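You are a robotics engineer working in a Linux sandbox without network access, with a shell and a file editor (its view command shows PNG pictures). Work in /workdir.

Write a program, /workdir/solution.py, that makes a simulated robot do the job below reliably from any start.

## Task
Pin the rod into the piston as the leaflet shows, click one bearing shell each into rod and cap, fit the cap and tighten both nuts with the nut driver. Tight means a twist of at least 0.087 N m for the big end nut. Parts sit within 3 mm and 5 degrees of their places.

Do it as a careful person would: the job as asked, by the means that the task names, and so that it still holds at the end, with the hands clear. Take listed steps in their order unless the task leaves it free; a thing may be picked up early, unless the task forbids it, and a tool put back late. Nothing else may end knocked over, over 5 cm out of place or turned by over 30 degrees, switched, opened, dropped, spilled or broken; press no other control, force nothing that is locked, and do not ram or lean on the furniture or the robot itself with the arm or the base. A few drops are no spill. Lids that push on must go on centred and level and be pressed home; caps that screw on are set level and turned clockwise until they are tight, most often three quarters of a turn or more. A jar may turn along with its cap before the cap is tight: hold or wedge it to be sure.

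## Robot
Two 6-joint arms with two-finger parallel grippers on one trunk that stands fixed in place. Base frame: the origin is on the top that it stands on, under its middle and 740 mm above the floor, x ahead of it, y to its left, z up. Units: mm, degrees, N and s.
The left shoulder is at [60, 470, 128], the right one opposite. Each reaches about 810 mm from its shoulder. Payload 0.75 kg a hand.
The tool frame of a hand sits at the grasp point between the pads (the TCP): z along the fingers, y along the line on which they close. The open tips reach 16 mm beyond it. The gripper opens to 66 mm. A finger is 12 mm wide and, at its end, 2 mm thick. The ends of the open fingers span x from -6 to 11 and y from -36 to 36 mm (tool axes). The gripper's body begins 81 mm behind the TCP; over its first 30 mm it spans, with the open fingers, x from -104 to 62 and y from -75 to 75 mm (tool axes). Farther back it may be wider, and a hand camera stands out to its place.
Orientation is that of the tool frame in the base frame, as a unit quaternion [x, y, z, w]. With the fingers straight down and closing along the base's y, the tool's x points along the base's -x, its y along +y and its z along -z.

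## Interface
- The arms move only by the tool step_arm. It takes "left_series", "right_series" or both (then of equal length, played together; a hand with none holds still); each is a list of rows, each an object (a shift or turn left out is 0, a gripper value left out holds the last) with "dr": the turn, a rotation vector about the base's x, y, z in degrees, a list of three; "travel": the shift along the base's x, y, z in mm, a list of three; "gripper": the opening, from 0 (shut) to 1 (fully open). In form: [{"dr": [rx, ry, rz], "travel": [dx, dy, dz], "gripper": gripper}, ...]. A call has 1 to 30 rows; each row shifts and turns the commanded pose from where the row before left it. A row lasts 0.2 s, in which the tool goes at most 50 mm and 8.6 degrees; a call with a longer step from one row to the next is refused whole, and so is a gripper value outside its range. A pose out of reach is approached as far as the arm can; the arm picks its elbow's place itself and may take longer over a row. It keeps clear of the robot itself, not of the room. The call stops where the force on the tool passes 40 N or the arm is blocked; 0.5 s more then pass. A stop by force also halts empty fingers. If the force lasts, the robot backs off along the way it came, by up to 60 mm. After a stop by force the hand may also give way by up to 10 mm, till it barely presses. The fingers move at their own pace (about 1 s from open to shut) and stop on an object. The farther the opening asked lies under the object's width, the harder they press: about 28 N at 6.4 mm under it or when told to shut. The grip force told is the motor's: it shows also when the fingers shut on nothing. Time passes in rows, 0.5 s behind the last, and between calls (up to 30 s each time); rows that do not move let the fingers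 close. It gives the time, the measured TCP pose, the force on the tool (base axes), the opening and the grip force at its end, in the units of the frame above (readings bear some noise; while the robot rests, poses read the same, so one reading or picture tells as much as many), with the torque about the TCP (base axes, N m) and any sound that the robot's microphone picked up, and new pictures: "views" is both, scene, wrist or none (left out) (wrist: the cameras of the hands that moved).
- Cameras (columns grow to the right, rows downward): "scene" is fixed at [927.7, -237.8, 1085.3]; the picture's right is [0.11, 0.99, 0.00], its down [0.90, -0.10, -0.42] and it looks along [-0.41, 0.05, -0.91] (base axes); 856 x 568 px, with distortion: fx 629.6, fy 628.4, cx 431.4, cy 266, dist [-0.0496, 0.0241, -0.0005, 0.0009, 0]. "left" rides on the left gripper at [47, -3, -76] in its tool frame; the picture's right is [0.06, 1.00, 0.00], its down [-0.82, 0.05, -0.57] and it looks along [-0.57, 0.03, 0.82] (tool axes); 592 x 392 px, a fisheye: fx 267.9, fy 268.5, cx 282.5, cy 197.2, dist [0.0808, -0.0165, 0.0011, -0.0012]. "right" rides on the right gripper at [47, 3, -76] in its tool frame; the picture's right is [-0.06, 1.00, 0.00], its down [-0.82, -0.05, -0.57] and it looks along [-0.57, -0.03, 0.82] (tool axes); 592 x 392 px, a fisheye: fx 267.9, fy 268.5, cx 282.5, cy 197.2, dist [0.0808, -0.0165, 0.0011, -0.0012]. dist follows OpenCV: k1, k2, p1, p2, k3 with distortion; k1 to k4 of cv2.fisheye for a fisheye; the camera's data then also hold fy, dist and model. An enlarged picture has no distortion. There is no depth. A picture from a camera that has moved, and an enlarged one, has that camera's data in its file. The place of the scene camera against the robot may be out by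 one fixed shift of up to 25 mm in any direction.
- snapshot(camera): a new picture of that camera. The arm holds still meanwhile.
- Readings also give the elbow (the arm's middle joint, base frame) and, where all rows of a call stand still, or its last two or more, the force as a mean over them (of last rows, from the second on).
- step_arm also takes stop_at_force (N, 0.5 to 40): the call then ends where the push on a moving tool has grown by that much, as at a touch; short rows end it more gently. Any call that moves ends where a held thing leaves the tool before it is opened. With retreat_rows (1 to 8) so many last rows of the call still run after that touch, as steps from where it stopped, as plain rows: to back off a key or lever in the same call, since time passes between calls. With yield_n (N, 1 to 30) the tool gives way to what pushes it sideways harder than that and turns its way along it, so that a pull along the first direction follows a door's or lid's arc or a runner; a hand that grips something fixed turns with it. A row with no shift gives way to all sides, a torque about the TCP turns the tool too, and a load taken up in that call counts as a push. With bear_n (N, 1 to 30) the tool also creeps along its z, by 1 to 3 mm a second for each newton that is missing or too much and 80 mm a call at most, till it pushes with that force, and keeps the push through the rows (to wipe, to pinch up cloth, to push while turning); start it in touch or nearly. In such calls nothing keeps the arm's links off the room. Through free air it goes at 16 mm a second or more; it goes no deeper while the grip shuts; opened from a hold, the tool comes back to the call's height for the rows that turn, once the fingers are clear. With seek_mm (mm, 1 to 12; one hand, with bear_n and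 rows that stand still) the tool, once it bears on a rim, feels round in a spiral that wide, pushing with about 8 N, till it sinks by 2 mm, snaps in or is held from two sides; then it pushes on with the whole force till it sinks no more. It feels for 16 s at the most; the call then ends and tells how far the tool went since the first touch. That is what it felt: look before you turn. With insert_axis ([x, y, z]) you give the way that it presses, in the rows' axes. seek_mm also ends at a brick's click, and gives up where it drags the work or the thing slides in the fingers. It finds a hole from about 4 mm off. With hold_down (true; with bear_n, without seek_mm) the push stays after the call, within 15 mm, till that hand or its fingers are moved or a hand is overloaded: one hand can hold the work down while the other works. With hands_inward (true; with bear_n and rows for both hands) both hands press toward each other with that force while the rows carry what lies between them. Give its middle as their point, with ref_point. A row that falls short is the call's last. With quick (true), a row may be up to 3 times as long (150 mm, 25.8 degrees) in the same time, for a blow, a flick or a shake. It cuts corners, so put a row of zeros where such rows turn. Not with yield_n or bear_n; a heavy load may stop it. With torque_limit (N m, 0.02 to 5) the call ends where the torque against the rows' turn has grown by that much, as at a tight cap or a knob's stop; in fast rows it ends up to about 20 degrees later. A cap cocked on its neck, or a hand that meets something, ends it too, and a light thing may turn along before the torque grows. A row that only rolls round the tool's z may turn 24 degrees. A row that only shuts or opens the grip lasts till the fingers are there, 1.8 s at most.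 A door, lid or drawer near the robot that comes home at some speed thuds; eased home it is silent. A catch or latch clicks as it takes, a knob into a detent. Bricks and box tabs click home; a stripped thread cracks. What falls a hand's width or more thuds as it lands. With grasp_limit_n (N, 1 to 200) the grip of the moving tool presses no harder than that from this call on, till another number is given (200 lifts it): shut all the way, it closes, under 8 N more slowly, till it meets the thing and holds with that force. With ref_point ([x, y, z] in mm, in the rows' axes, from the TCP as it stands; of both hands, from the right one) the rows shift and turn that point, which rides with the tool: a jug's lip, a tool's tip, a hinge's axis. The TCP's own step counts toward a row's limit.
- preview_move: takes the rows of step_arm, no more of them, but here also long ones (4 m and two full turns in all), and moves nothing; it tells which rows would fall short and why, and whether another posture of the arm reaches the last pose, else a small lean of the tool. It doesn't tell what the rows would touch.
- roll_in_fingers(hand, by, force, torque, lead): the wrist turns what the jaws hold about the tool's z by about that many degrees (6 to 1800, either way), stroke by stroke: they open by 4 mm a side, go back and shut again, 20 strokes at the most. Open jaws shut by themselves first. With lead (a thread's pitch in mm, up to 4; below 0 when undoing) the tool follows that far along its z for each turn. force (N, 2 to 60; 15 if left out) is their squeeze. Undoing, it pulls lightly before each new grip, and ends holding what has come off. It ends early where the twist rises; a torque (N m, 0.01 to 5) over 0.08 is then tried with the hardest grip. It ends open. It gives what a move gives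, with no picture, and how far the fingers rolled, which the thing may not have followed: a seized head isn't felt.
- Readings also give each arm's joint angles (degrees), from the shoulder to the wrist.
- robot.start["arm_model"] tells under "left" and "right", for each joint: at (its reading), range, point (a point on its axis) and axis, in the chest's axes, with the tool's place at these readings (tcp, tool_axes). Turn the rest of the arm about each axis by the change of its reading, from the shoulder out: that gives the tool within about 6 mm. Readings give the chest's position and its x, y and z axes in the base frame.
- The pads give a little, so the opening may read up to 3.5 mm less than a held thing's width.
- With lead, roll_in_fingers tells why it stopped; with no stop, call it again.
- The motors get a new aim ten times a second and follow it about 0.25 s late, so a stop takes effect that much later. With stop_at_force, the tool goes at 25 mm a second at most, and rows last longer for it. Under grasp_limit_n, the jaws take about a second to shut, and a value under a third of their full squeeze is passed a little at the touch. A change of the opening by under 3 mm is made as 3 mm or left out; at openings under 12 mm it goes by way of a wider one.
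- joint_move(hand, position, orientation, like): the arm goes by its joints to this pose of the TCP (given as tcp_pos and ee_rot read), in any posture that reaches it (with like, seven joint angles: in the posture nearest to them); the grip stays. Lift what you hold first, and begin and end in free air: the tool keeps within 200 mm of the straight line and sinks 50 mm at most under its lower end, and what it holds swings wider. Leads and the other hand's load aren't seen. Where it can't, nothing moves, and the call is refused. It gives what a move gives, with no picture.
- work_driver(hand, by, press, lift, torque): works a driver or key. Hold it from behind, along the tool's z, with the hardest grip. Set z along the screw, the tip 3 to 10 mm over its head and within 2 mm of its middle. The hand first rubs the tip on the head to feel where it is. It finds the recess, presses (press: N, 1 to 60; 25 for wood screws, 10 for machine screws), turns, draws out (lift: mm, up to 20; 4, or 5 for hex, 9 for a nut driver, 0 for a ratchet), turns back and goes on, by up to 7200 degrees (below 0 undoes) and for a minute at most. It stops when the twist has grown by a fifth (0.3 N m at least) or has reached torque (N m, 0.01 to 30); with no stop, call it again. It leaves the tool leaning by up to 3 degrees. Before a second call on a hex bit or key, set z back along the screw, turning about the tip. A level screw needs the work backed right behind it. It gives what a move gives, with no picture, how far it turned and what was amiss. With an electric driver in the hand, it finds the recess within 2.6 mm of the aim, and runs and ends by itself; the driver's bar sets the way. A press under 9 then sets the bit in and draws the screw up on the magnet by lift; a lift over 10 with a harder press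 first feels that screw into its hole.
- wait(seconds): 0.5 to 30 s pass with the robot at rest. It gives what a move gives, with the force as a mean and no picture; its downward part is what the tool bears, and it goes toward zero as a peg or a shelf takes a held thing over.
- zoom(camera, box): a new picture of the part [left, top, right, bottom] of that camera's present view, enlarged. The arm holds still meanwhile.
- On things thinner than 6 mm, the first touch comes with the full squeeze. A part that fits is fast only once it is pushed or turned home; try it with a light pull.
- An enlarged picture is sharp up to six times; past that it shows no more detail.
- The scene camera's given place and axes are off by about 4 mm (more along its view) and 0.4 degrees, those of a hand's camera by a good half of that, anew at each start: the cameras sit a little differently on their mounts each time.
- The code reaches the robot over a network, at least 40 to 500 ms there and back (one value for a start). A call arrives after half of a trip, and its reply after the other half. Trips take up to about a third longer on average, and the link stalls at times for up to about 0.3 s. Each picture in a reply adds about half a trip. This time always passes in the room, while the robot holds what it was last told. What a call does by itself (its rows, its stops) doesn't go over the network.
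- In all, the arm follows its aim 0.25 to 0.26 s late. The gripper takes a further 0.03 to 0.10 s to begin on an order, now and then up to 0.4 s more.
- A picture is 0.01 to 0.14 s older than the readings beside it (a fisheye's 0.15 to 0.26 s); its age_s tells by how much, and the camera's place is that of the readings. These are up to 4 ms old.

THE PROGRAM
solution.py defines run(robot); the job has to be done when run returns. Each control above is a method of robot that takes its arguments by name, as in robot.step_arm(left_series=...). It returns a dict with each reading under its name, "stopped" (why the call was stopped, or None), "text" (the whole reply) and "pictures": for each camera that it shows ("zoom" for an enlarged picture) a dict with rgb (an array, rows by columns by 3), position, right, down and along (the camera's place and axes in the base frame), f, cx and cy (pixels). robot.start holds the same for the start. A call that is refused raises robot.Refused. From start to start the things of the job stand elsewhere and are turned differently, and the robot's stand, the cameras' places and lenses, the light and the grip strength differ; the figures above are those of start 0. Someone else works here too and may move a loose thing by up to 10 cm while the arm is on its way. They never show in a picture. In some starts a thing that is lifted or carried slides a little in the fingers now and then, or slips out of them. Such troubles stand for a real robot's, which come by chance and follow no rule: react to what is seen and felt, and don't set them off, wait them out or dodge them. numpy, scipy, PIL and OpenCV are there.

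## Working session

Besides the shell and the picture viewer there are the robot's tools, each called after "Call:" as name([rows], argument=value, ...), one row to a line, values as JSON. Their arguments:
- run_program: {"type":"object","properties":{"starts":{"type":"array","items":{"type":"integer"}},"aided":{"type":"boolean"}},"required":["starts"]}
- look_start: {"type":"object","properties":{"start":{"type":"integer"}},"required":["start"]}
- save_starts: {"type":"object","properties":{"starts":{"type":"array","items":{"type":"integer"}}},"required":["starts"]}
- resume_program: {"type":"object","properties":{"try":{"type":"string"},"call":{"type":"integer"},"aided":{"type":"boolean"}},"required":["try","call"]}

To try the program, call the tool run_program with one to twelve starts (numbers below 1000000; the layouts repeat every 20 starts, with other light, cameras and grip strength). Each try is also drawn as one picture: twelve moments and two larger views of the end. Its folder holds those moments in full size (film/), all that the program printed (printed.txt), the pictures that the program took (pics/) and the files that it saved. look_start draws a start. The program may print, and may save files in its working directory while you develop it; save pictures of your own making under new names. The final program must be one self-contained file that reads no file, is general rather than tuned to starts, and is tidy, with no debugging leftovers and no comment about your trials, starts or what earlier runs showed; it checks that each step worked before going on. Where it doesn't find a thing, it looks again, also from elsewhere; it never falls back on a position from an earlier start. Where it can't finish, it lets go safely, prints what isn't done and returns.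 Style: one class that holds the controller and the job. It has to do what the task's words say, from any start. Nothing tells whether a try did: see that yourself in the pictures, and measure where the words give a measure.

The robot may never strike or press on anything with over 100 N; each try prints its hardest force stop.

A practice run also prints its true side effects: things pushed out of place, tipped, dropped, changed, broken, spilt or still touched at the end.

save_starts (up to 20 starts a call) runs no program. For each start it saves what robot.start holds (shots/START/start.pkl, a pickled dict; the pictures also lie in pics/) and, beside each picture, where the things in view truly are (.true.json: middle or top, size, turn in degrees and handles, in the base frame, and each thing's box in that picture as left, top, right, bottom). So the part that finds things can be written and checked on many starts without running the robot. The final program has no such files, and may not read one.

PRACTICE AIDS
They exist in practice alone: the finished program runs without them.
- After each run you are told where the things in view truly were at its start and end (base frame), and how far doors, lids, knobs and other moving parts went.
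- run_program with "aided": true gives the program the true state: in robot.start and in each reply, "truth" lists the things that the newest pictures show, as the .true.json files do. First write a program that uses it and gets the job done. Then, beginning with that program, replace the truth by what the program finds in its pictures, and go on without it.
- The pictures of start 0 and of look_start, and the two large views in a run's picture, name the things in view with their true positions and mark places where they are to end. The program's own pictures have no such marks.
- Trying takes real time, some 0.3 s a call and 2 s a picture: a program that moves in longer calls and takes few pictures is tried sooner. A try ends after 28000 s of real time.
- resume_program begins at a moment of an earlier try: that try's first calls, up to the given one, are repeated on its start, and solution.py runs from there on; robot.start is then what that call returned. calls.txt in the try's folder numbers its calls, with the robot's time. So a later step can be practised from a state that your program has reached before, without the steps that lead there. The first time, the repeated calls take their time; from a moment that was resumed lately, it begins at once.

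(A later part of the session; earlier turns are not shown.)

```bash
cd /workdir; sed -n 130,857p src/e_job.py
```

```text
    out = poses @ pose(PAD - depth * Z) @ spin(1, angles[:, 1]) @ spin(0, angles[:, 2])
    out[:, :, :3] = spin(2, angles[:, 0]) @ out[:, :, :3]
    return out @ pose(depth * Z - PAD)


def clash(first, first_poses, second, second_poses):
    """How much each pair of grips on one thing gets in each other's way, also while one hand comes or goes."""
    boxes, cost = obstacles([(np.eye(4), hand_boxes(first.gap))]), 0
    for leaving, coming, want in ((0, 0, 6), (0, 40, 10), (35, 0, 10)):
        relative = np.linalg.inv(backed(first_poses, leaving))[:, None] @ backed(second_poses, coming)
        cost += short_of(clearance(relative, hand_body(second.gap), boxes, want), want, want / 4)
    return cost.reshape(len(first_poses), -1)


def grounded(grip, rest):
    """How much each pose of a grip is hindered by the ground on which the thing lies in this rest."""
    ground = obstacles([(np.eye(4), GROUND_BOXES[0])])
    return short_of(clearance(rest @ grip.poses, hand_body(grip.gap), ground, 3), 3, 0.8)


def between_pads(held, scale=1.0):
    """The doubt about a thing that the fingers hold at this pose."""
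    C = carried(inv(pose(PAD - 4 * Z)) @ held)
    return C @ spread((0.7, 0.2, 0.7), (1.2, 2.5, 0.8)) @ C.T * scale ** 2


def in_world(doubt, T):
    """A doubt that is told in the world's axes, in those of a thing at this pose."""
    C = carried(pose(turn=turn_of(T)))
    return C @ doubt @ C.T


def backed(T, distance):
    """The pose of a tool that has backed away along its fingers."""
    return T @ pose(-distance * Z)


def run_up(side, posture, shift):
    """Joint moves that shift the pads about so, in the tool's axes, each large enough to get through its friction."""
    motion = jacobian(side, posture)
    back = np.linalg.inv(motion)
    least = np.sqrt(np.diag(back @ spread(0.48, 0.19) @ back.T)).clip(LEAST_MOVES, 1.2)
    signs = np.where(back[:, :3] @ shift < 0, -1, 1)
    motion = carried(pose(PAD)) @ motion * signs
    more = nnls(np.r_[motion, 0.3 * np.eye(6)], np.r_[np.r_[shift, 0, 0, 0] - motion @ least, np.zeros(6)])[0]
    return signs * (least + more)


def screwed(angle):
    """The move of a nut that is turned clockwise by so many degrees."""
    return pose(-angle / 360 * PITCH * Z, -angle * Z)


def eased(count):
    """About so many shares of a way, up to 1, that start and end gently."""
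    share = np.linspace(0, 1, int(count) + 2)[1:]
    return share - 0.12 * np.sin(2 * np.pi * share)


def short_of(have, want, scale):
    return (np.maximum(want - have, 0) / scale) ** 2


class PistonJob:
    """Drives the two arms and builds the piston and rod."""

    def __init__(self, robot):
        self.robot = robot
        self.lenses = robot.start["pictures"]
        self.models = {"board": board_model(), "leaflet": leaflet_model(), "piston": piston_model(), "rod": rod_model(),
                       "pin": pin_model(), "cap": cap_model(), "shell 1": shell_model(), "shell 2": shell_model(),
                       "driver": driver_model(), "nut 1": nut_model(), "nut 2": nut_model()}
        self.handling = {name: handling(name, self.models[name].boxes) for name in PARTS}
        self.things = {name: Record(pose=pose(place), parent=None, shape=self.models[name].shape)
                       for name, place in {"board": (0, 0, 0), **HOMES}.items()}
        self.lost, self.clicked, self.backdrop = set(), False, None
        doubts = {**dict.fromkeys((*PARTS, "scene camera"), spread(1, 1)), **HOME_DOUBTS,
                  **{f"{side} {key}": doubt for side in SIDES for key, doubt in ARM_DOUBTS.items()}}
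        self.slots = {name: slice(6 * k, 6 * k + 6) for k, name in enumerate(doubts)}
        self.doubt = block_diag(*doubts.values())
        self.arms = {}
        for side in SIDES:
            posture = read_posture(robot.start, side)
            self.arms[side] = Record(posture=posture, command=tool_pose(side, posture - sag(posture)), base=np.eye(4),
                                     offsets=np.zeros(6), rest=np.zeros(6), bias=np.zeros(6), play=np.zeros(6),
                                     friction_doubt=FRICTION_DOUBT, grip=None, snags=[])
            self.things[side] = Record(pose=np.eye(4), parent=None, shape=None)
            self.things[side + " camera"] = Record(pose=CAMERA_MOUNTS[side], parent=side, shape=None)
        self.take_in(robot.start)

    # ------------------------------------------------------------ what is known, and how well

    def take_in(self, reply):
        """Notes the readings of a reply, and whether the fingers still hold what they took."""
        self.clicked |= "snap" in (reply.get("heard") or "")
        for side, arm in self.arms.items():
            self.note_posture(side, read_posture(reply, side))
            arm.gap = reply[side + "_finger_gap"]
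            self.things[side].shape = hand_shape(round(arm.gap))
        for side, arm in self.arms.items():
            name = self.load(side)
            if name and arm.gap < 0.45 * arm.grip.width:
                self.put(name, self.where(name), spread(1, 1))
                self.miss_thing(name, "slipped out of the fingers")
        return reply

    def check(self, holds, complaint):
        if not holds:
            raise Unfinished(complaint)

    def miss_thing(self, name, how):
        self.lost.add(name)
        raise Unfinished(f"the {name} {how}")

    def note_posture(self, side, posture):
        """What the arm's model leaves unexplained is forgotten as the arm moves on."""
        arm = self.arms[side]
        kept = np.exp(-norm((posture - arm.posture) * LEVERS) / 200)
        self.forget(side + " rest", kept, ARM_DOUBTS["rest"])
        arm.posture, arm.rest = posture, arm.rest * kept
        kept = kept ** 0.25
        arm.bias, arm.play = arm.bias * kept, arm.play * kept
        arm.friction_doubt = kept ** 2 * arm.friction_doubt + (1 - kept ** 2) * FRICTION_DOUBT
        self.things[side].pose = self.true_pose(side, posture)

    def forget(self, name, kept, doubt):
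        slot = self.slots[name]
        self.doubt[slot] *= kept
        self.doubt[:, slot] *= kept
        self.doubt[slot, slot] += (1 - kept ** 2) * doubt

    def true_pose(self, side, posture):
        arm = self.arms[side]
        return arm.base @ tool_pose(side, posture + arm.offsets) @ pose(*arm.rest.reshape(2, 3))

    def posture(self, side, T):
        """The readings at which the tool truly has this pose."""
        arm = self.arms[side]
        return posture_for(side, inv(arm.base) @ T @ inv(pose(*arm.rest.reshape(2, 3)))) - arm.offsets

    def where(self, name):
        return world_pose(self.things, name)

    def holder(self, name):
        """The hand that carries a thing, or None."""
        return next((side for side in SIDES if side in lineage(self.things, name)), None)

    def load(self, side):
        """The part that a hand's fingers hold, or None."""
        return next((name for name in PARTS if name in self.things and self.things[name].parent == side), None)

    def offset(self, name, T):
        """The shift and the turn by which a thing is off a pose, in that pose's axes."""
        return twist_of(inv(T) @ self.where(name)).reshape(2, 3)

    def near(self, name, places, shift, turn):
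        """Whether a thing is within so many mm and degrees of one of these places."""
        offsets = np.array([self.offset(name, T) for T in np.reshape(places, (-1, 4, 4))])
        return (np.linalg.norm(offsets, axis=2) < [shift, turn]).all(1).any()

    def root(self, name):
        """The part that a thing is built onto, or the thing itself."""
        return [link for link in lineage(self.things, name) if link not in SIDES][-1]

    def twist_rows(self, name):
        """How the twist of a thing or a tool depends on all that is in doubt."""
        rows = np.zeros((6, len(self.doubt)))
        if name in SIDES:
            posture = self.arms[name].posture + self.arms[name].offsets
            rows[:, self.slots[name + " base"]] = carried(tool_pose(name, posture))
            rows[:, self.slots[name + " joints"]] = jacobian(name, posture)
            name += " rest"
        rows[:, self.slots[name]] = np.eye(6)
        return rows

    def learn(self, result):
        """Takes in what a fit found out about its free things."""
        rows = np.concatenate([self.twist_rows(name) for name in result.poses])
        prior = rows @ self.doubt @ rows.T
        gain = np.linalg.solve(prior, rows @ self.doubt).T
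        self.doubt = self.doubt - gain @ (prior - result.covariance) @ gain.T
        self.doubt = (self.doubt + self.doubt.T) / 2
        step = {name: (gain @ result.twists)[slot] for name, slot in self.slots.items()}
        for name in set(step) & set(self.things):
            self.things[name].pose = self.things[name].pose @ pose(*step[name].reshape(2, 3))
        for side, arm in self.arms.items():
            arm.base = arm.base @ pose(*step[side + " base"].reshape(2, 3))
            arm.offsets, arm.rest = arm.offsets + step[side + " joints"], arm.rest + step[side + " rest"]
            self.things[side].pose = self.true_pose(side, arm.posture)

    def put(self, name, T, doubt, parent=None):
        """Notes that a thing has this pose on its parent, or in the world."""
        shape = self.models[name].shape if name in self.models else None
        self.things[name] = Record(pose=T, parent=parent, shape=shape)
        slot = self.slots[name]
        self.doubt[slot], self.doubt[:, slot] = 0, 0
        self.doubt[slot, slot] = doubt

    def unsettle(self, name, doubt):
        """Notes that a thing may have shifted."""
        self.doubt[self.slots[name], self.slots[name]] += doubt

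    def jolt(self, shift, turn):
        """Notes that the board may have slid, which moves both arms and the scene camera in its frame."""
        rows = np.zeros((len(self.doubt), 6))
        rows[self.slots["scene camera"]] = carried(self.where("scene camera"))
        for side, arm in self.arms.items():
            rows[self.slots[side + " base"]] = carried(arm.base)
        self.doubt += rows @ spread((shift, shift, 0), (0, 0, turn)) @ rows.T

    def rattle(self, name, place, doubt, kept):
        """Notes that a thing may have shifted within its play round a place, or that place turned by half a turn."""
        T = self.things[name].pose
        place = place @ spin(2, 180 * (T[:3, 0] @ place[:3, 0] < 0))
        self.things[name].pose = place @ pose(*kept * twist_of(inv(place) @ T).reshape(2, 3))
        self.forget(name, kept, doubt)

    # ------------------------------------------------------------ looking

    def find_board(self, view):
        """Searches the whole scene picture for the board."""
        camera, before = camera_pose(view.picture), self.things.get("scene camera")
        things = {name: self.things[name] for name in ("board", *HOMES) if name == "board" or not before}
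        found = []
        for board, _ in search_plane(view.picture, camera, things["board"].shape, np.eye(4), np.arange(280, 700, 10),
                                     np.arange(-240, 241, 10), np.arange(-75, 76, 3), 3, 4):
            things["scene camera"] = Record(pose=inv(board) @ camera, parent=None, shape=None)
            C = carried(things["scene camera"].pose)
            doubt = C @ spread(12, (0.4, 0.4, 2)) @ C.T + spread(1, 0.3)
            found.append(fit([view], things, ["scene camera"], doubt, set(things)))
        best = max(found, key=lambda result: result.score)
        self.check(best.match["board"][0] > 0.4, "the parts board is not to be seen")
        slide = flattened(best.poses["scene camera"] @ inv(before.pose if before else camera))
        for side, arm in self.arms.items():
            arm.base = slide @ arm.base
            self.things[side].pose = self.true_pose(side, arm.posture)
        if before:
            before.pose = slide @ before.pose
        else:
            self.put("scene camera", best.poses["scene camera"], 4 * best.covariance)

    def follow_board(self):
        """Learns from the scene camera how far the board has slid."""
        view = self.view("scene")
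        self.jolt(5, 1)
        result = self.match([view], (), ("board",), 3)
        if result.share < 0.55:
            self.find_board(view)
            result = self.match([view], (), ("board",), 3)
        self.learn(result)
        self.recognise([self.view("scene", box_points(np.array([(-90, 90, -170, 170, 0, 160)]), 999))], (), least=0.5)

    def find_leaflet(self, view):
        """Finds the leaflet, which stands where the elbows pass."""
        things = {name: self.things[name] for name in ("board", "scene camera")}
        found, C, shape = [], carried(LEAFLET_LEAN), self.models["leaflet"].shape
        for T, _ in search_plane(view.picture, self.where("scene camera"), shape, LEAFLET_LEAN,
                                 np.arange(-500, -180, 8), np.arange(-300, 301, 8), np.arange(-40, 41, 2), 2, 6):
            things["leaflet"] = Record(pose=T, parent=None, shape=shape)
            found.append(fit([view], things, ["leaflet"], C @ spread((6, 6, 0.5), (0.1, 0.1, 1.5)) @ C.T, {"leaflet"}))
        T = max(found, key=lambda result: result.score).poses["leaflet"]
        self.things["leaflet"] = Record(pose=inv(self.where("scene camera")) @ T, parent="scene camera", shape=shape)

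    def nut_spots(self, view, known):
        """The places where a view shows brass, the clearest first, but not that of the known nuts."""
        camera = self.where(view.carrier)
        spots = [(score, place) for ground in (BOARD_TOP, 0)
                 for score, place in brass_spots(view.picture, camera, ground + 5) if ground_at(place) == ground]
        taken, places = [self.where(name)[:3, 3] for name in known], []
        for _, place in sorted(spots, key=lambda spot: -spot[0]):
            if all(norm(np.cross(unit(place - camera[:3, 3]), other - place)) > 22 for other in taken + places):
                places.append(place - 5 * Z)
        return places

    def spot_nuts(self, view):
        """Notes roughly where the nuts lie that are not known yet."""
        missing = [name for name in NUTS if name not in self.things]
        for name, place in zip(missing, missing and self.nut_spots(view, set(NUTS) - set(missing))):
            self.put(name, pose(place), spread((3, 3, 0.1), (0.1, 0.1, 15)))

    def find_mount(self, side, picture):
        """Learns from the hand's own fingers where its camera sits."""
        camera = side + " camera"
        things = {side: Record(pose=np.eye(4), parent=None, shape=finger_lines(self.arms[side].gap)),
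                  camera: self.things[camera]}
        slot = self.slots[camera]
        result = fit([Record(picture=picture, carrier=camera, mount=np.eye(4))], things, [camera],
                     self.doubt[slot, slot], {side}, tries=100)
        if result.match[side][0] > 0.7:
            self.learn(result)
            self.unsettle(camera, spread(0.12, 0.02))
< truncated lines 292-472 >
...self, side, way):
        """The commands that bring the joints to these postures in turn, in spite of their sag and friction."""
        arm = self.arms[side]
        moves = np.diff(np.r_[[arm.posture], way], axis=0)
        rest = np.array([self.holding(side, posture) for posture in way])
        return rest + np.sign(moves) * (slack(way, moves) + arm.play)

    def adapt(self, side, aim, moves):
        """Learns about sag and friction from how near a move through free air came to its aim."""
        arm, back = self.arms[side], np.linalg.inv(jacobian(side, aim))
        noise = back @ MOVE_NOISE @ back.T + np.diag(np.where(np.abs(moves) > 0.5 * LEAST_MOVES, 0.02, 0.15) ** 2)
        rows = np.c_[np.eye(6), np.diag(np.sign(moves))]
        gain = np.linalg.solve(rows @ arm.friction_doubt @ rows.T + noise, rows @ arm.friction_doubt).T
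        step = gain @ (aim - arm.posture).clip(-1, 1)
        arm.bias, arm.play = arm.bias + step[:6], (arm.play + step[6:]).clip(-0.35, 0.35)
        arm.friction_doubt = arm.friction_doubt - gain @ rows @ arm.friction_doubt + 0.03 * FRICTION_DOUBT

    def follow(self, side, corners, step, **options):
        """Goes through these postures at about step mm a row, easing in and out."""
        corners = np.array([self.arms[side].posture, *corners])
        lengths = np.r_[0, np.cumsum(np.linalg.norm(np.diff(corners, axis=0) * LEVERS, axis=1))]
        share = eased(lengths[-1] / step * 1.3)
        way = np.array([np.interp(share * lengths[-1], lengths, joint) for joint in corners.T]).T
        return self.play(side, self.commands(side, way), **options)

    def command(self, side, posture):
        """Gives the joints a new command close to the last; this is more exact than rows are."""
        arm, T = self.arms[side], tool_pose(side, posture)
        if joint_room(posture, JOINT_ENDS) > 0:
            try:
                like = np.insert(posture * JOINT_SIGNS[side], 2, 0).tolist()
                place, turn = T[:3, 3].tolist(), Rotation.from_matrix(T[:3, :3]).as_quat().tolist()
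                reply = self.take_in(self.robot.joint_move(hand=side, position=place, orientation=turn, like=like))
                arm.command = tool_pose(side, arm.posture) if reply["stopped"] else T
                return reply
            except self.robot.Refused:
                pass
        return self.play(side, np.linspace(posture_for(side, arm.command), posture, 3)[1:], yield_n=30)

    def move(self, side, goal, push=None):
        """A short, straight move of the tool to a pose, through free air or with a push (N) on what it meets."""
        now, aim = self.arms[side].posture, self.posture(side, goal)
        aim[3::2] = np.clip(now + (aim - now + 180) % 360 - 180, *JOINT_ENDS.T)[3::2]
        self.check(np.abs(aim - now).max() < 50, f"the {side} arm would have to swing round")
        lead = 0 if push is None else give(side, aim, push @ goal[:3, :3])
        reply = self.command(side, self.commands(side, aim[None])[0] + lead)
        if push is None:
            self.check(not reply["stopped"], f"the {side} hand met something")
            if norm(self.miss(side, goal, PAD)) < 7:
                self.adapt(side, aim, aim - now)
        return reply

    def glide(self, side, goal, step=12, push=None):
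        """Goes straight to a pose in short moves, which keep closer to the line than a long one does."""
        start = self.things[side].pose
        twist = twist_of(inv(start) @ goal).reshape(2, 3)
        count = int(norm(twist[0]) / step) + 1
        for k in range(count):
            self.move(side, start @ pose(*twist * (k + 1) / count), push)

    def shove(self, side, goal, way, force, most, step=2.5):
        """Pushes on along a way to a pose, harder while that sticks; returns how far the tool stayed behind."""
        def behind():
            return (goal - self.things[side].pose)[:3, 3] @ way

        while behind() > 0.8 and force <= most:
            rest = max(behind() - step, 0)
            self.move(side, pose(-rest * way) @ goal, force * way)
            force = max(force + np.clip(0.7 * (behind() - rest), -1, 2), 0)
        return behind()

    def widest_arc(self, sides, centre, tools, gap, without):
        """The longest clockwise stroke round the z of a centre: the hand, its first pose on that and the angle."""
        turns, arcs = spin(2, np.arange(0, -360, -5)), []
        for side, T in itertools.product(sides, tools):
            poses = centre @ turns @ T
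            cost, postures = self.strain(side, poses, gap, without), self.posture(side, poses)
            good = (cost < 3.5) & (np.abs(postures - np.roll(postures, 1, 0)).max(1) < 25)
            for k in np.nonzero(good)[0]:
                count = int(np.cumprod(np.roll(good, -k)[:25]).sum())
                arcs.append((count - np.roll(cost, -k)[:count].mean(), side, turns[k] @ T, 5.0 * (count - 1)))
        self.check(arcs, "no hand has room to turn there")
        return max(arcs, key=lambda arc: arc[0])[1:]

    def orbit(self, side, centre, T, angle, step):
        """The postures in which the tool swings clockwise round a stud from its pose T on that."""
        return self.posture(side, np.array([centre @ screwed(share * angle) @ T for share in eased(abs(angle) / step)]))

    def stroke(self, side, centre, T, angle, force, wide):
        """Shuts the fingers, swings them round a stud, opens them and swings back; returns their gap while shut.

        The shut fingers bear down, or a socket would creep up and off its nut.
        """
        arm, way = self.arms[side], self.orbit(side, centre, T, angle, 17)
        out, back = np.split(self.commands(side, np.r_[way, way[-2::-1]]), [len(way)])
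        out += [give(side, posture, -5 * tool_pose(side, posture)[2, :3]) for posture in way]
        stopped = self.play(side, [posture_for(side, arm.command), *out], {0: 20}, grasp_limit_n=force)["stopped"]
        gap, end = arm.gap, centre @ screwed(angle) @ T
        if stopped:
            self.bear(side)
        elif self.miss(side, end, PAD)[2] > 2:
            self.move(side, end, -9 * Z)
        self.play(side, [posture_for(side, arm.command), *back], {0: wide}, quick=True, grasp_limit_n=200)
        self.move(side, centre @ T)
        return gap

    def bear(self, side, push=0 * Z, point=PAD):
        """Lets the arm rest where it is, or push from there with a point of the tool."""
        arm = self.arms[side]
        lead = give(side, arm.posture, push @ self.things[side].pose[:3, :3], point)
        return self.command(side, self.holding(side, arm.posture) + lead)

    def miss(self, side, goal, points):
        """How far these points of the tool are, in the world, from where they are at the goal."""
        return apply(self.things[side].pose, points) - apply(goal, points)

    def settle(self, side, goal, way, tolerance=0.5, points=FINGERTIPS, lengthwise=0.4):
        """Comes to a pose along a way, again and again till the points lie close to their places; returns their miss.

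        A miss along the way counts only by the share lengthwise.
        """
        way = unit(way)
        for attempt in range(5):
            aim = self.posture(side, goal)
            if attempt or (goal - self.things[side].pose)[:3, 3] @ way < 5:
                self.move(side, self.true_pose(side, aim - run_up(side, aim, 3 * way @ goal[:3, :3])))
            self.move(side, goal)
            miss = self.miss(side, goal, points)
            if attempt and norm(miss.mean(0)) > 8:
                self.arms[side].snags.append(aim)
                raise Unfinished(f"the {side} hand is held back")
            miss = np.linalg.norm(miss - (1 - lengthwise) * np.outer(miss @ way, way), axis=1).max()
            if miss < tolerance * (1 + 0.12 * attempt):
                break
        return miss

    def fingers(self, side, gap):
        """Opens or shuts the fingers; returns their gap."""
        self.take_in(self.robot.step_arm(**{side + "_series": [{"gripper": float(np.clip(gap / 66, 0, 1))}]},
                                         grasp_limit_n=200))
        return self.arms[side].gap

    # ------------------------------------------------------------ keeping clear

    def surroundings(self, side, without=()):
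        """The boxes that this arm has to keep out of."""
        other, base = OTHER[side], self.arms[side].base
        placed = [(self.where(name), self.models[name].boxes) for name in self.things if name in self.models
                  and self.holder(name) != side and not set(without) & set(lineage(self.things, name))]
        placed += [(base, ROOM_BOXES), (base @ pose(SHOULDERS[other]), FOOT_BOXES)]
        if "ground" not in without:
            placed.append((np.eye(4), GROUND_BOXES))
        if other not in without:
            placed += self.arm_boxes(other, self.arms[other].posture)
        return obstacles(placed)

    def arm_boxes(self, side, posture):
        arm = self.arms[side]
        placed = [(arm.base @ T, boxes) for T, boxes in zip(links(side, posture + arm.offsets), ARM_BOXES)]
        return placed + [(self.true_pose(side, posture), hand_boxes(arm.gap))]

    def travel(self, side, goal, gap=None, margin=20):
        """Goes to a pose or a posture through free air; the fingers change their gap as it sets out."""
        arm, boxes = self.arms[side], self.surroundings(side)
        bodies = [(np.eye(4), hand_body(round(arm.gap)), 0 if gap is None else 0.2)]
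        bodies += [] if gap is None else [(np.eye(4), hand_body(round(gap)), 0)]
        bodies += [(inv(self.things[side].pose) @ self.where(name), self.body(name), 0)
                   for name in PARTS if name in self.things and self.holder(name) == side]

        def level(postures):
            """The piston hangs by the rim of its skirt, so it has to stay upright."""
            if self.load(side) != "piston" or not arm.grip.final:
                return postures
            held = self.things["piston"].pose
            return self.posture(side, flattened(self.true_pose(side, postures) @ held, 1) @ inv(held))

        def room(postures):
            postures = level(postures)
            tools, gone = self.true_pose(side, postures), np.linalg.norm((postures - arm.posture) * LEVERS, axis=1)
            return np.min([clearance(tools @ T, body, boxes, margin + 1) + fading * gone for T, body, fading in bodies]
                          + [arm_clearance(side, postures + arm.offsets, arm.base, boxes, margin + 1),
                             15 * joint_room(postures, JOINT_ENDS)], 0)

        goal = goal if goal.ndim == 1 else self.posture(side, goal)
        path = room(goal[None])[0] > 0.5 and (plan_path(arm.posture, goal, room, margin)
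                                              or plan_path(arm.posture, goal, room, margin / 3))
        arm.snags += [goal] * (0 if path else 10)
        self.check(path, f"there is no free way for the {side} arm")
        way = level(np.concatenate([between(a, b, 14) for a, b in zip(path, path[1:])]))
        stopped = self.follow(side, way, 30 if self.load(side) else 45, gaps={0: gap})["stopped"]
        self.check(not stopped and norm((arm.posture - goal) * LEVERS) < 40, f"the {side} arm did not get to its goal")
        if self.load(side):
            self.unsettle(self.load(side), in_world(spread((0.2, 0.2, 1.2), 0.3), self.where(self.load(side))))

    def park(self, side):
        if norm(self.arms[side].posture - PARKING[side]) > 5:
            self.travel(side, PARKING[side], margin=30)

    def strain(self, side, poses, gap, without=(), want=3, limit=LIMIT, ends=JOINT_RANGE):
        """How awkward each pose of the tool is: near the end of a joint's range, near a thing, or where it snagged."""
        arm, boxes = self.arms[side], self.surroundings(side, (OTHER[side], *without))
        postures = self.posture(side, poses)
        room = joint_room(postures, ends)
        cost = short_of(room, 30, 30) + short_of(room, 9, 5) + short_of(room, 1, 0.15) + short_of(poses[:, 2, 0], 0, 1)
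        for snag in arm.snags:
            cost += 3 * (np.linalg.norm((postures - snag) * LEVERS, axis=1) < 40)
        near = cost < limit
        if near.any():
            cost[near] += short_of(clearance(poses[near], hand_body(gap), boxes, want), want, want / 3.75)
            near = cost < limit
        if near.any():
            room = arm_clearance(side, postures[near] + arm.offsets, arm.base, boxes, 18)
            cost[near] += short_of(room, 18, 6) + short_of(room, 3, 0.5)
        return cost

    def viewpoint(self, side, spot, distance, swing=0, roll=0):
        """A pose from which a hand's camera sees a spot, and how awkward or hidden it is."""
        dice, out = np.random.default_rng(1), spot - apply(self.arms[side].base, SHOULDERS[side])
        heading = np.degrees(np.arctan2(out[1], out[0])) + swing + dice.normal(0, 12, 200)
        poses = hand_poses(spot, dice.uniform(15, 60, 200), heading, roll) @ pose((distance / 3, 0, -distance))
        boxes, ahead = self.surroundings(side), apply(inv(poses[0]), spot)
        cost = self.strain(side, poses, 66) + short_of(clearance(poses, hand_body(66), boxes, 45), 45, 8)
        sight = np.linspace(CAMERA_MOUNTS[side][:3, 3], ahead, 32)
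        for short in (15, 50):
            line = bundled(sight[np.linalg.norm(sight - ahead, axis=1) > short], 6.0)
            cost += 8 * (clearance(poses, line, boxes, 1) < 0)
        return poses[cost.argmin()], cost.min()

    def look_over(self, spot, distance):
        """Brings a free hand's camera to where it sees a spot; returns the hand, or None if neither gets there."""
        choices = [(*self.viewpoint(side, spot, distance, swing, roll), side)
                   for side in SIDES if not self.load(side) for swing in (0, -40, 40) for roll in (0, -100, 100)]
        T, cost, side = min(choices, key=lambda choice: choice[1])
        if cost < 45:
            self.park(OTHER[side])
            self.travel(side, T, gap=66, margin=30)
            self.orient(side)
            return side

    def orient(self, side):
        """Learns from a wide view of the board where a hand truly is; returns that view."""
        self.pause()
        view = self.view(side)
        self.unsettle(side + " rest", 3 * ARM_DOUBTS["rest"])
        self.recognise([view], (), ("board", *(name for name in set(HOMES) - self.lost if self.at_home(name))))
        return view

    def at_home(self, name):
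        return name in HOMES and norm(self.where(name)[:3, 3] - HOMES[name]) < 8

    def calibrate(self, side):
        """Learns how the arm's readings are off, from a few views of the board."""
        spot = np.array([-20, 60 if side == "left" else -60, 70])
        for distance, swing, roll in ((230, 0, 0), (200, 35, 30), (170, -35, -30), (150, 0, 0)):
            self.travel(side, self.viewpoint(side, spot, distance, swing, roll)[0], margin=35)
            self.spot_nuts(self.orient(side))
        self.park(side)
```

View /workdir/pics/m.png

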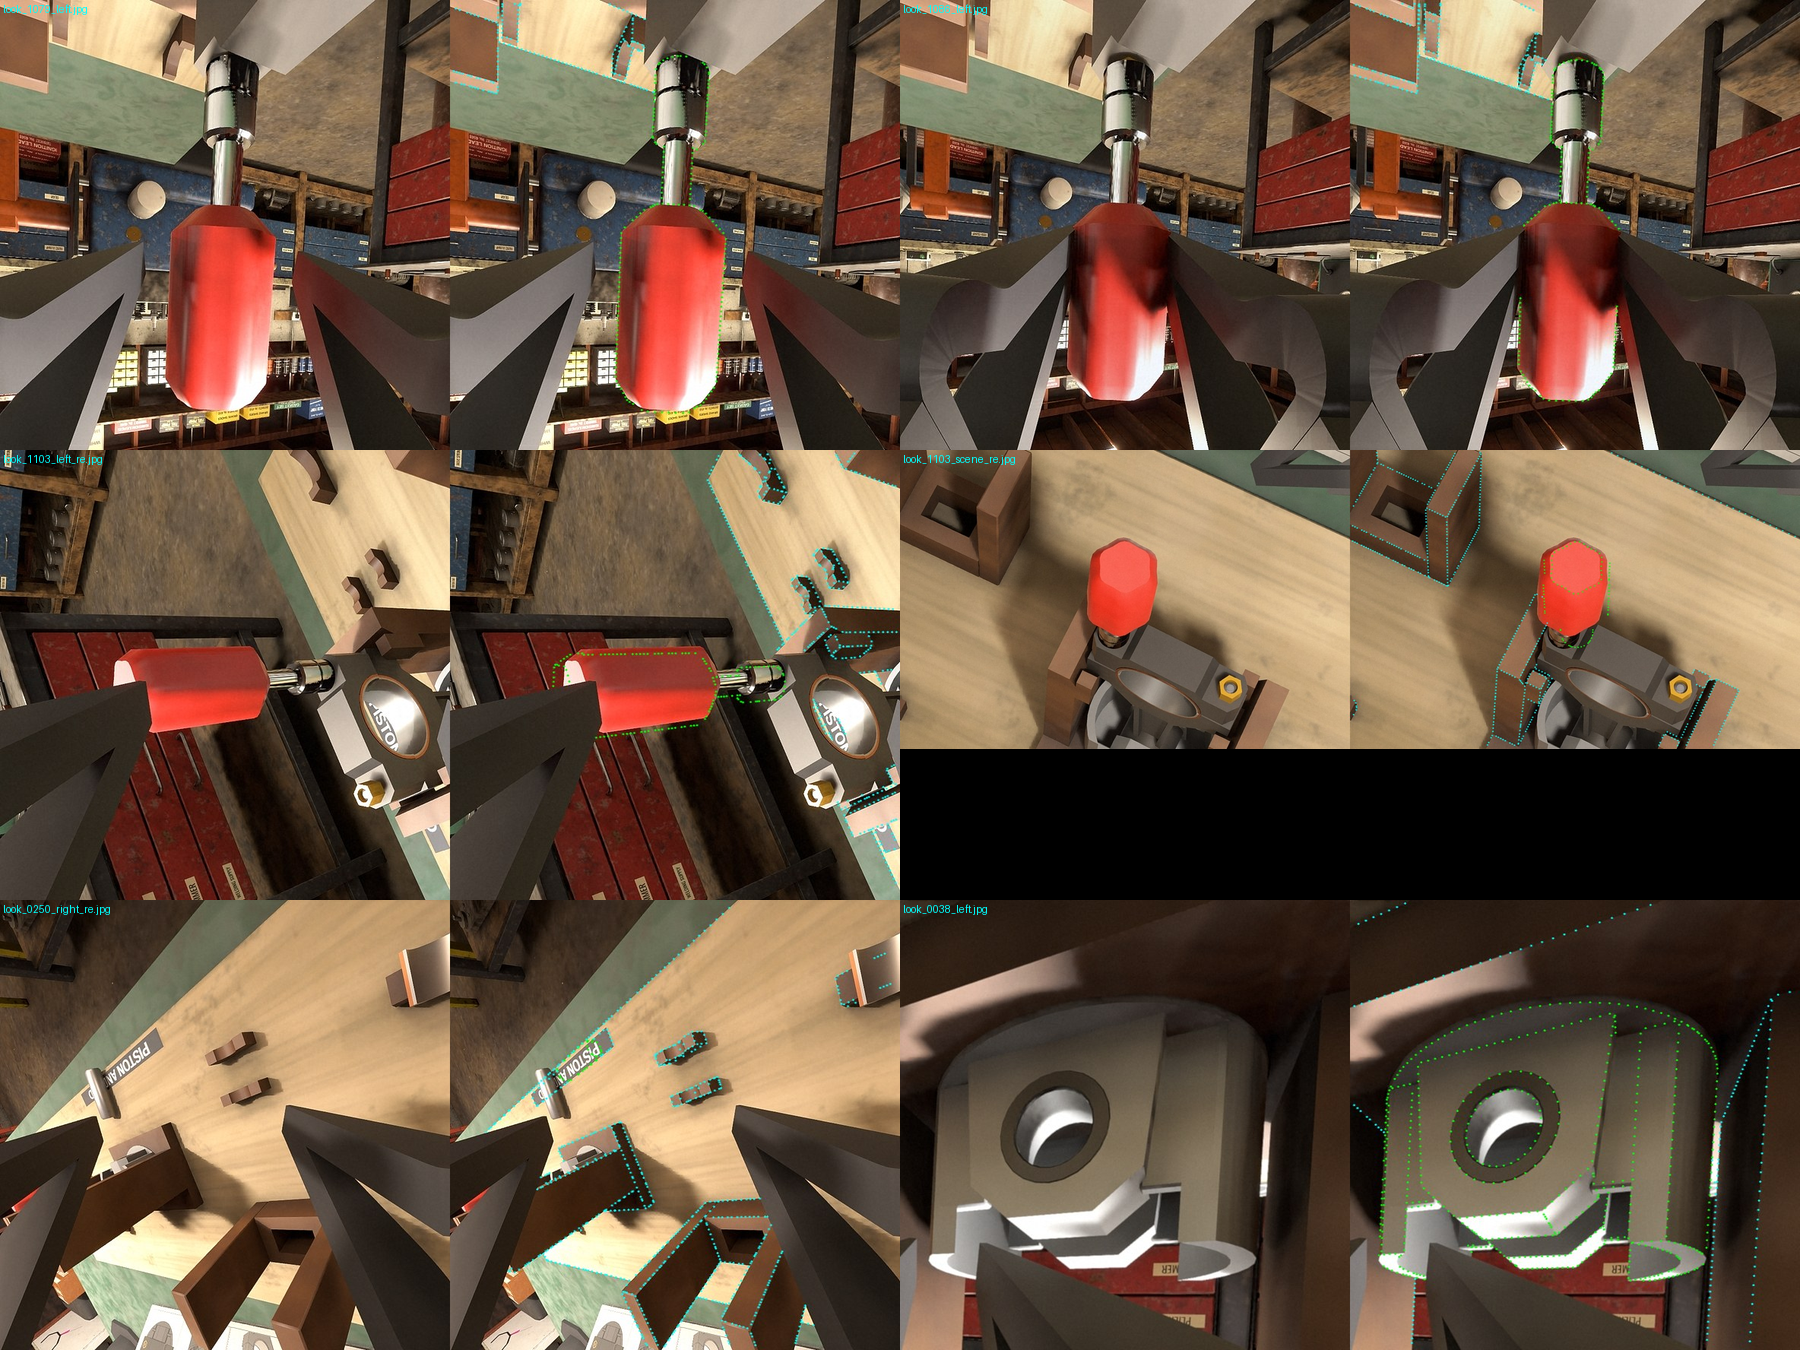

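```bash
cd /workdir; sed -n 420,603p src/e_job.py; grep -n "def driver_model" -A22 src/b_models.py; grep -n "def marking" -A14 src/*.py; grep -n "def lathe" -A25 src/*.py
```

```text
            self.unsettle(camera, spread(0.12, 0.02))

    def pause(self):
        """Lets the arms come to rest, since pictures are older than the readings."""
        self.take_in(self.robot.wait(seconds=0.5))

    def view(self, camera, points=None):
        """A new picture of a camera, enlarged on these points of the world."""
        lens = self.lenses[camera]
        if points is None:
            picture = self.robot.snapshot(camera=camera)["pictures"][camera]
            picture = straightened(picture) if camera == "scene" else picture
        else:
            size = np.array(lens["rgb"].shape[1::-1])
            pixels = project(lens, apply(inv(self.where(camera + " camera")), points)).clip(0, size)
            half = np.maximum(np.ptp(pixels, axis=0).max() / 2 + 6, size / 12 if camera == "scene" else 55)
            half = np.minimum(half, size / 2 if camera == "scene" else 170)
            middle = ((pixels.min(0) + pixels.max(0)) / 2).clip(half, size - half)
            box = np.r_[middle - half, middle + half].round().astype(int).tolist()
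            picture = self.robot.zoom(camera=camera, box=box)["pictures"]["zoom"]
        return Record(picture=picture, carrier=camera + " camera", mount=np.eye(4))

    def body(self, name):
        return bundled(box_points(self.models[name].boxes, 9), 0.0)

    def corners(self, name):
        return apply(self.where(name), box_points(self.models[name].boxes, 999))

    def match(self, views, names, marks, seeds):
        """Fits the named things, and the cameras to the marks; the share tells how well the worst of them shows."""
        seen = [*names, *(view.carrier for view in views)]
        free = list(dict.fromkeys(link for name in seen for link in lineage(self.things, name)))
        rows = np.concatenate([self.twist_rows(name) for name in free])
        prior, best = rows @ self.doubt @ rows.T, None
        for seed in range(seeds):
            result = fit(views, self.things, free, prior, {*names, *marks}, seed)
            best = result if best is None or result.score > best.score else best
            met = np.array([best.match.get(name, (0, 0)) for name in names or marks])
            best.share = met[:, 0].min() if names else met[:, 1].sum() / max(sum(met[:, 1] / met[:, 0].clip(0.01)), 1)
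            if best.share > 0.75:
                break
        return best

    def recognise(self, views, names, marks=("board",), least=0.6):
        """Learns from the views if the named things all show as they should; returns those that do not."""
        for name in set(map(self.root, names)):
            self.unsettle(name, spread(0.06, 0.06))
        result = self.match(views, names, marks, 6)
        if result.share > least:
            self.learn(result)
        return [name for name in names if result.match.get(name, (0, 0))[0] <= least]

    def rediscover(self, views, name, poses, doubt, parent=None, least=0.66):
        """Tries these poses for a thing, and takes the best if it shows as it should."""
        things, known, found = dict(self.things), self.doubt.copy(), []
        for T in poses:
            self.put(name, T, doubt(T), parent)
            found.append((self.match(views, [name], ("board",), 1), T))
        found = [(result, T) for result, T in found if result.share > least and result.match[name][1] > 30]
        if found:
            result, T = max(found, key=lambda pair: pair[0].share * np.sqrt(pair[0].match[name][1]))
            self.put(name, T, doubt(T), parent)
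            self.learn(result)
            self.unsettle(name, doubt(T) / 4)
        else:
            self.things, self.doubt = things, known
        return bool(found)

    def find_in_hand(self, name):
        """Looks for a thing that has slid or turned between the pads."""
        side, held = self.things[name].parent, self.things[name].pose
        tool, corners = self.things[side].pose, apply(held, box_points(self.models[name].boxes, 999))
        reach = min(np.ptp(corners, axis=0).max() / 2.5, 20)
        box = np.array([corners.min(0) - reach, corners.max(0) + reach]).clip((-45, -35, -15), (45, 35, 45))
        view = self.view(side, apply(tool, box_points(box.T.reshape(1, 6), 99)))
        plane, slides = pose(PAD - 4 * Z, (90, 0, 0)), np.linspace(-reach, reach, 41)
        found = search_plane(view.picture, inv(plane) @ self.things[side + " camera"].pose, self.models[name].shape,
                             inv(plane) @ held, slides, slides, np.arange(-60, 61, 3), 2, 12,
                             [(self.things[side].shape, inv(plane))])
        sunk = [pose(-share * reach * tool[2, :3] * [1, 0, 1]) @ held for share in (0, 0.25, 0.5)]
        return self.rediscover([view], name, sunk + [plane @ T for T, _ in found], lambda T: between_pads(T, 2), side)

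    def look(self, cameras, names, points=None, marks=("board",), turned=()):
        """Takes enlarged pictures of the named things and learns where they are; tells whether they were there.

        Those that are also named as turned are six-sided, and may be turned any way about their z.
        """
        self.pause()
        points = np.concatenate([self.corners(name) for name in names]) if points is None else points
        views = [self.view(camera, points) for camera in cameras]
        self.find_turns(views, names, marks, turned)
        astray = self.recognise(views, names, marks)
        if not astray:
            return True
        camera = views[0].carrier
        expected = {name: inv(self.where(camera)) @ self.where(name) for name in names}
        self.follow_board()
        for name in set(map(self.root, astray)):
            if self.things[name].parent in SIDES:
                self.find_in_hand(name)
            else:
                self.unsettle(name, spread(1.2, 1.5))
        for name, T in expected.items():
            self.check(self.near(name, self.where(camera) @ T, 12, 12), f"the {name} has moved")
        self.find_turns(views, names, marks, turned)
        return not self.recognise(views, names, marks)

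    def find_turns(self, views, names, marks, turned):
        """Gives each six-sided thing that may have turned about its z the turn that suits the views best."""
        for name in turned:
            thing, scores = self.things[name], []
            poses = thing.pose @ WITHIN_SIXTH
            self.unsettle(name, spread(0, (0, 0, 4)))
            for T in poses:
                thing.pose = T
                scores.append(self.match(views, names, marks, 1).score)
            thing.pose = poses[np.argmax(scores)]

    def search(self, view, name, place, reach):
        """Looks in a view for a part that rests on the board or the table within reach of a place."""
        camera, shape, step = self.where(view.carrier), self.models[name].shape, reach / 22
        xs, ys = place[:2, None] + np.arange(-22, 23) * step
        tolerance = int(np.clip(round(0.5 * step * view.picture["f"] / norm(camera[:3, 3] - place)), 1, 6))
        last, found = self.where(name) if name in self.things else np.eye(4), []
        for ground in {ground_at((x, y)) for x in xs[::11] for y in ys[::11]}:
            for rest, period in RESTS[name.split()[0]]:
                size = np.linalg.norm(apply(rest, shape.points)[:, :2], axis=1).max()
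                yaws = np.arange(-period / 2, period / 2, np.clip(np.degrees(step / size), 3, 10))
                yaws += turn_of(flattened(last @ inv(rest)))[2]
                hits = search_plane(view.picture, camera, shape, pose(ground * Z) @ rest, xs, ys, yaws, tolerance, 4)
                found += [(score, T) for T, score in hits if ground_at(apply(T @ inv(rest), 0 * Z)) == ground]
        poses = [T for _, T in sorted(found, key=lambda pair: -pair[0])[:10]]
        flat = spread((step + 0.7, step + 0.7, 0.2), (0.3, 0.3, 5))
        return self.rediscover([view], name, poses, functools.partial(in_world, flat), least=0.7)

    def guess_poses(self, view, name, place):
        """The few poses, turned any way, at which a part near a place suits a view best; their depth is unsure."""
        camera, last, found = self.where(view.carrier), self.where(name), []
        known = [(thing.shape, self.where(other)) for other, thing in self.things.items()
                 if thing.shape is not None and name not in lineage(self.things, other)]
        doubt = spread(3, 5) + block_diag(144 * np.outer(*[unit(camera[:3, 3] - place)] * 2), np.zeros((3, 3)))
        for T in search_space(view.picture, camera, self.models[name].shape, place, 85, 30, known):
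            self.put(name, T, in_world(doubt, T))
            result = self.match([view], [name], ("board",), 1)
            if result.share > 0.52:
                T = min(result.poses[name] @ HALVES, key=lambda T: norm(turn_of(inv(last) @ T)))
                found.append((result.share * np.sqrt(result.match[name][1]), T))
        self.put(name, last, spread(1, 1))
        return [T for _, T in sorted(found, key=lambda pair: -pair[0])[:4]]

    # ------------------------------------------------------------ moving

    def play(self, side, commands, gaps=(), **options):
        """Sends commanded postures as rows, some with a new gap; returns the last reply, early after a stop."""
        arm, rows, gaps = self.arms[side], [], dict(gaps)
        for k, T in enumerate(tool_pose(side, np.array(commands))):
            travel, turn = T[:3, 3] - arm.command[:3, 3], turn_of(T @ inv(arm.command))
            count = int(max(norm(travel) / 48, norm(turn) / 8.3) / (3 if options.get("quick") else 1)) + 1
            travel, turn = np.round(travel / count, 1), np.round(turn / count, 2)
            still = norm(travel) < 0.15 and norm(turn) < 0.025
            rows += [{} if still else {"travel": travel.tolist(), "dr": turn.tolist()} for _ in range(count)]
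            if gaps.get(k) is not None:
                rows[-count]["gripper"] = float(np.clip(gaps[k] / 66, 0, 1))
            if not still:
                arm.command = pose(arm.command[:3, 3] + count * travel, turn_of(pose(turn=count * turn) @ arm.command))
        for part in np.array_split(rows, -(-len(rows) // 30)):
            reply = self.take_in(self.robot.step_arm(**{side + "_series": list(part)}, **options))
            if reply["stopped"]:
                arm.command = tool_pose(side, arm.posture)
                break
        return reply

    def holding(self, side, posture):
        """The command that just holds the arm and its load in a posture."""
        command = posture - sag(posture) + self.arms[side].bias
        for name, (weight, height) in LOADS.items():
            if self.holder(name) == side:
                middle = apply(inv(self.things[side].pose) @ self.where(name), height * Z)
                command += give(side, posture, weight * tool_pose(side, posture)[2, :3], middle)
        return command

    def commands(self, side, way):
        """The commands that bring the joints to these postures in turn, in spite of their sag and friction."""
        arm = self.arms[side]
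150:def driver_model():
151-    """Its origin is the mouth of the socket, whose corners point along x; z runs up to the handle."""
152-    lobes = arc(1, count=36) * (1 - 0.07 * np.cos(np.radians(np.arange(36) * 60)))[:, None]
153-    handle = [lift(lobes * r, 2, z) for r, z in ((8.5, 39.2), (14.9, 45.9), (14.9, 91.8), (11.4, 98))]
154-    return model([loft(handle, crease=40, bare=(1, 2)), lathe([(4.3, 18.4), (4.3, 39.2)], 2, bare=(0,)),
155-                  lathe([(7.8, 0), (7.8, 18.4), (6.3, 19.9)], 2, step=1, crease=60)],
156-                 [(-15, 15, -15, 15, 39, 98), (-7.5, 7.5, -7.5, 7.5, 0, 39)])
157-
158-
159-def leaflet_model():
160-    """Its frame lies in its face: the origin is the middle of the foot edge and z runs up the page."""
161-    card = block(-2, 0, -210, 210, 0, 304, step=6)
162-    return model([trimmed(card, card.points[:, 0] > -0.5), marking(rectangle(-202, 202, 7, 273), 0, 0.1, 1, step=8)],
163-                 [(-8, 0, -210, 210, 0, 304), (-90, 0, -210, 210, 0, 130)])
164-
165-
166-ON_SIDE = spin(1, 90)
167-RESTS = {  # the poses in which a part lies on flat ground, each with the turn after which it looks the same
168-    "piston": [(pose(-BOARD_TOP * Z), 180)], "rod": [(pose((52, 0, 10)) @ ON_SIDE, 360)],
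169-    "pin": [(pose(9 * Z, -90 * Z), 180), (pose(28 * Z, -90 * Y), 1)],
170-    "cap": [(pose((14, 0, 10)) @ ON_SIDE, 360), (spin(0, 180), 180), (pose(29 * Z), 180)],
171-    "shell": [(pose((14, 0, 10.2)) @ ON_SIDE, 360), (spin(0, 180), 180), (pose(23.5 * Z), 180)],
172-    "driver": [(pose((0, 55, 13.8), 90 * X), 360)],
src/a_geometry.py:154:def marking(outline, axis, height, side, step=1.5):
src/a_geometry.py-155-    """A closed line on a face, such as the rim of a hole."""
src/a_geometry.py-156-    ring = lift(outline, axis, height)
src/a_geometry.py-157-    normal = np.tile(np.eye(3)[axis] * side, (len(ring), 1))
src/a_geometry.py-158-    shape = edge_points(np.stack([ring, np.roll(ring, -1, 0), normal, normal], 1), step, 0)
src/a_geometry.py-159-    shape.sharp[:] = True
src/a_geometry.py-160-    return shape
src/a_geometry.py-161-
src/a_geometry.py-162-
src/a_geometry.py-163-def moved(T, shape):
src/a_geometry.py-164-    R = T[:3, :3].T
src/a_geometry.py-165-    return Record(points=apply(T, shape.points), tangents=shape.tangents @ R, left=shape.left @ R,
src/a_geometry.py-166-                  right=shape.right @ R, sharp=shape.sharp, triangles=apply(T, shape.triangles),
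src/a_geometry.py-167-                  facing=shape.facing @ R)
src/a_geometry.py-168-
src/a_geometry.py:149:def lathe(profile, axis, centre=(0, 0), count=32, **options):
src/a_geometry.py-150-    """A turned solid from (radius, height) pairs."""
src/a_geometry.py-151-    return loft([lift(arc(r, count=count, centre=centre), axis, h) for r, h in profile], **options)
src/a_geometry.py-152-
src/a_geometry.py-153-
src/a_geometry.py-154-def marking(outline, axis, height, side, step=1.5):
src/a_geometry.py-155-    """A closed line on a face, such as the rim of a hole."""
src/a_geometry.py-156-    ring = lift(outline, axis, height)
src/a_geometry.py-157-    normal = np.tile(np.eye(3)[axis] * side, (len(ring), 1))
src/a_geometry.py-158-    shape = edge_points(np.stack([ring, np.roll(ring, -1, 0), normal, normal], 1), step, 0)
src/a_geometry.py-159-    shape.sharp[:] = True
src/a_geometry.py-160-    return shape
src/a_geometry.py-161-
src/a_geometry.py-162-
src/a_geometry.py-163-def moved(T, shape):
src/a_geometry.py-164-    R = T[:3, :3].T
src/a_geometry.py-165-    return Record(points=apply(T, shape.points), tangents=shape.tangents @ R, left=shape.left @ R,
src/a_geometry.py-166-                  right=shape.right @ R, sharp=shape.sharp, triangles=apply(T, shape.triangles),
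src/a_geometry.py-167-                  facing=shape.facing @ R)
src/a_geometry.py-168-
src/a_geometry.py-169-
src/a_geometry.py-170-def joined(shapes):
src/a_geometry.py-171-    return Record(**{key: np.concatenate([vars(s)[key] for s in shapes]) for key in vars(shapes[0])})
src/a_geometry.py-172-
src/a_geometry.py-173-
src/a_geometry.py-174-def trimmed(shape, keep):
```

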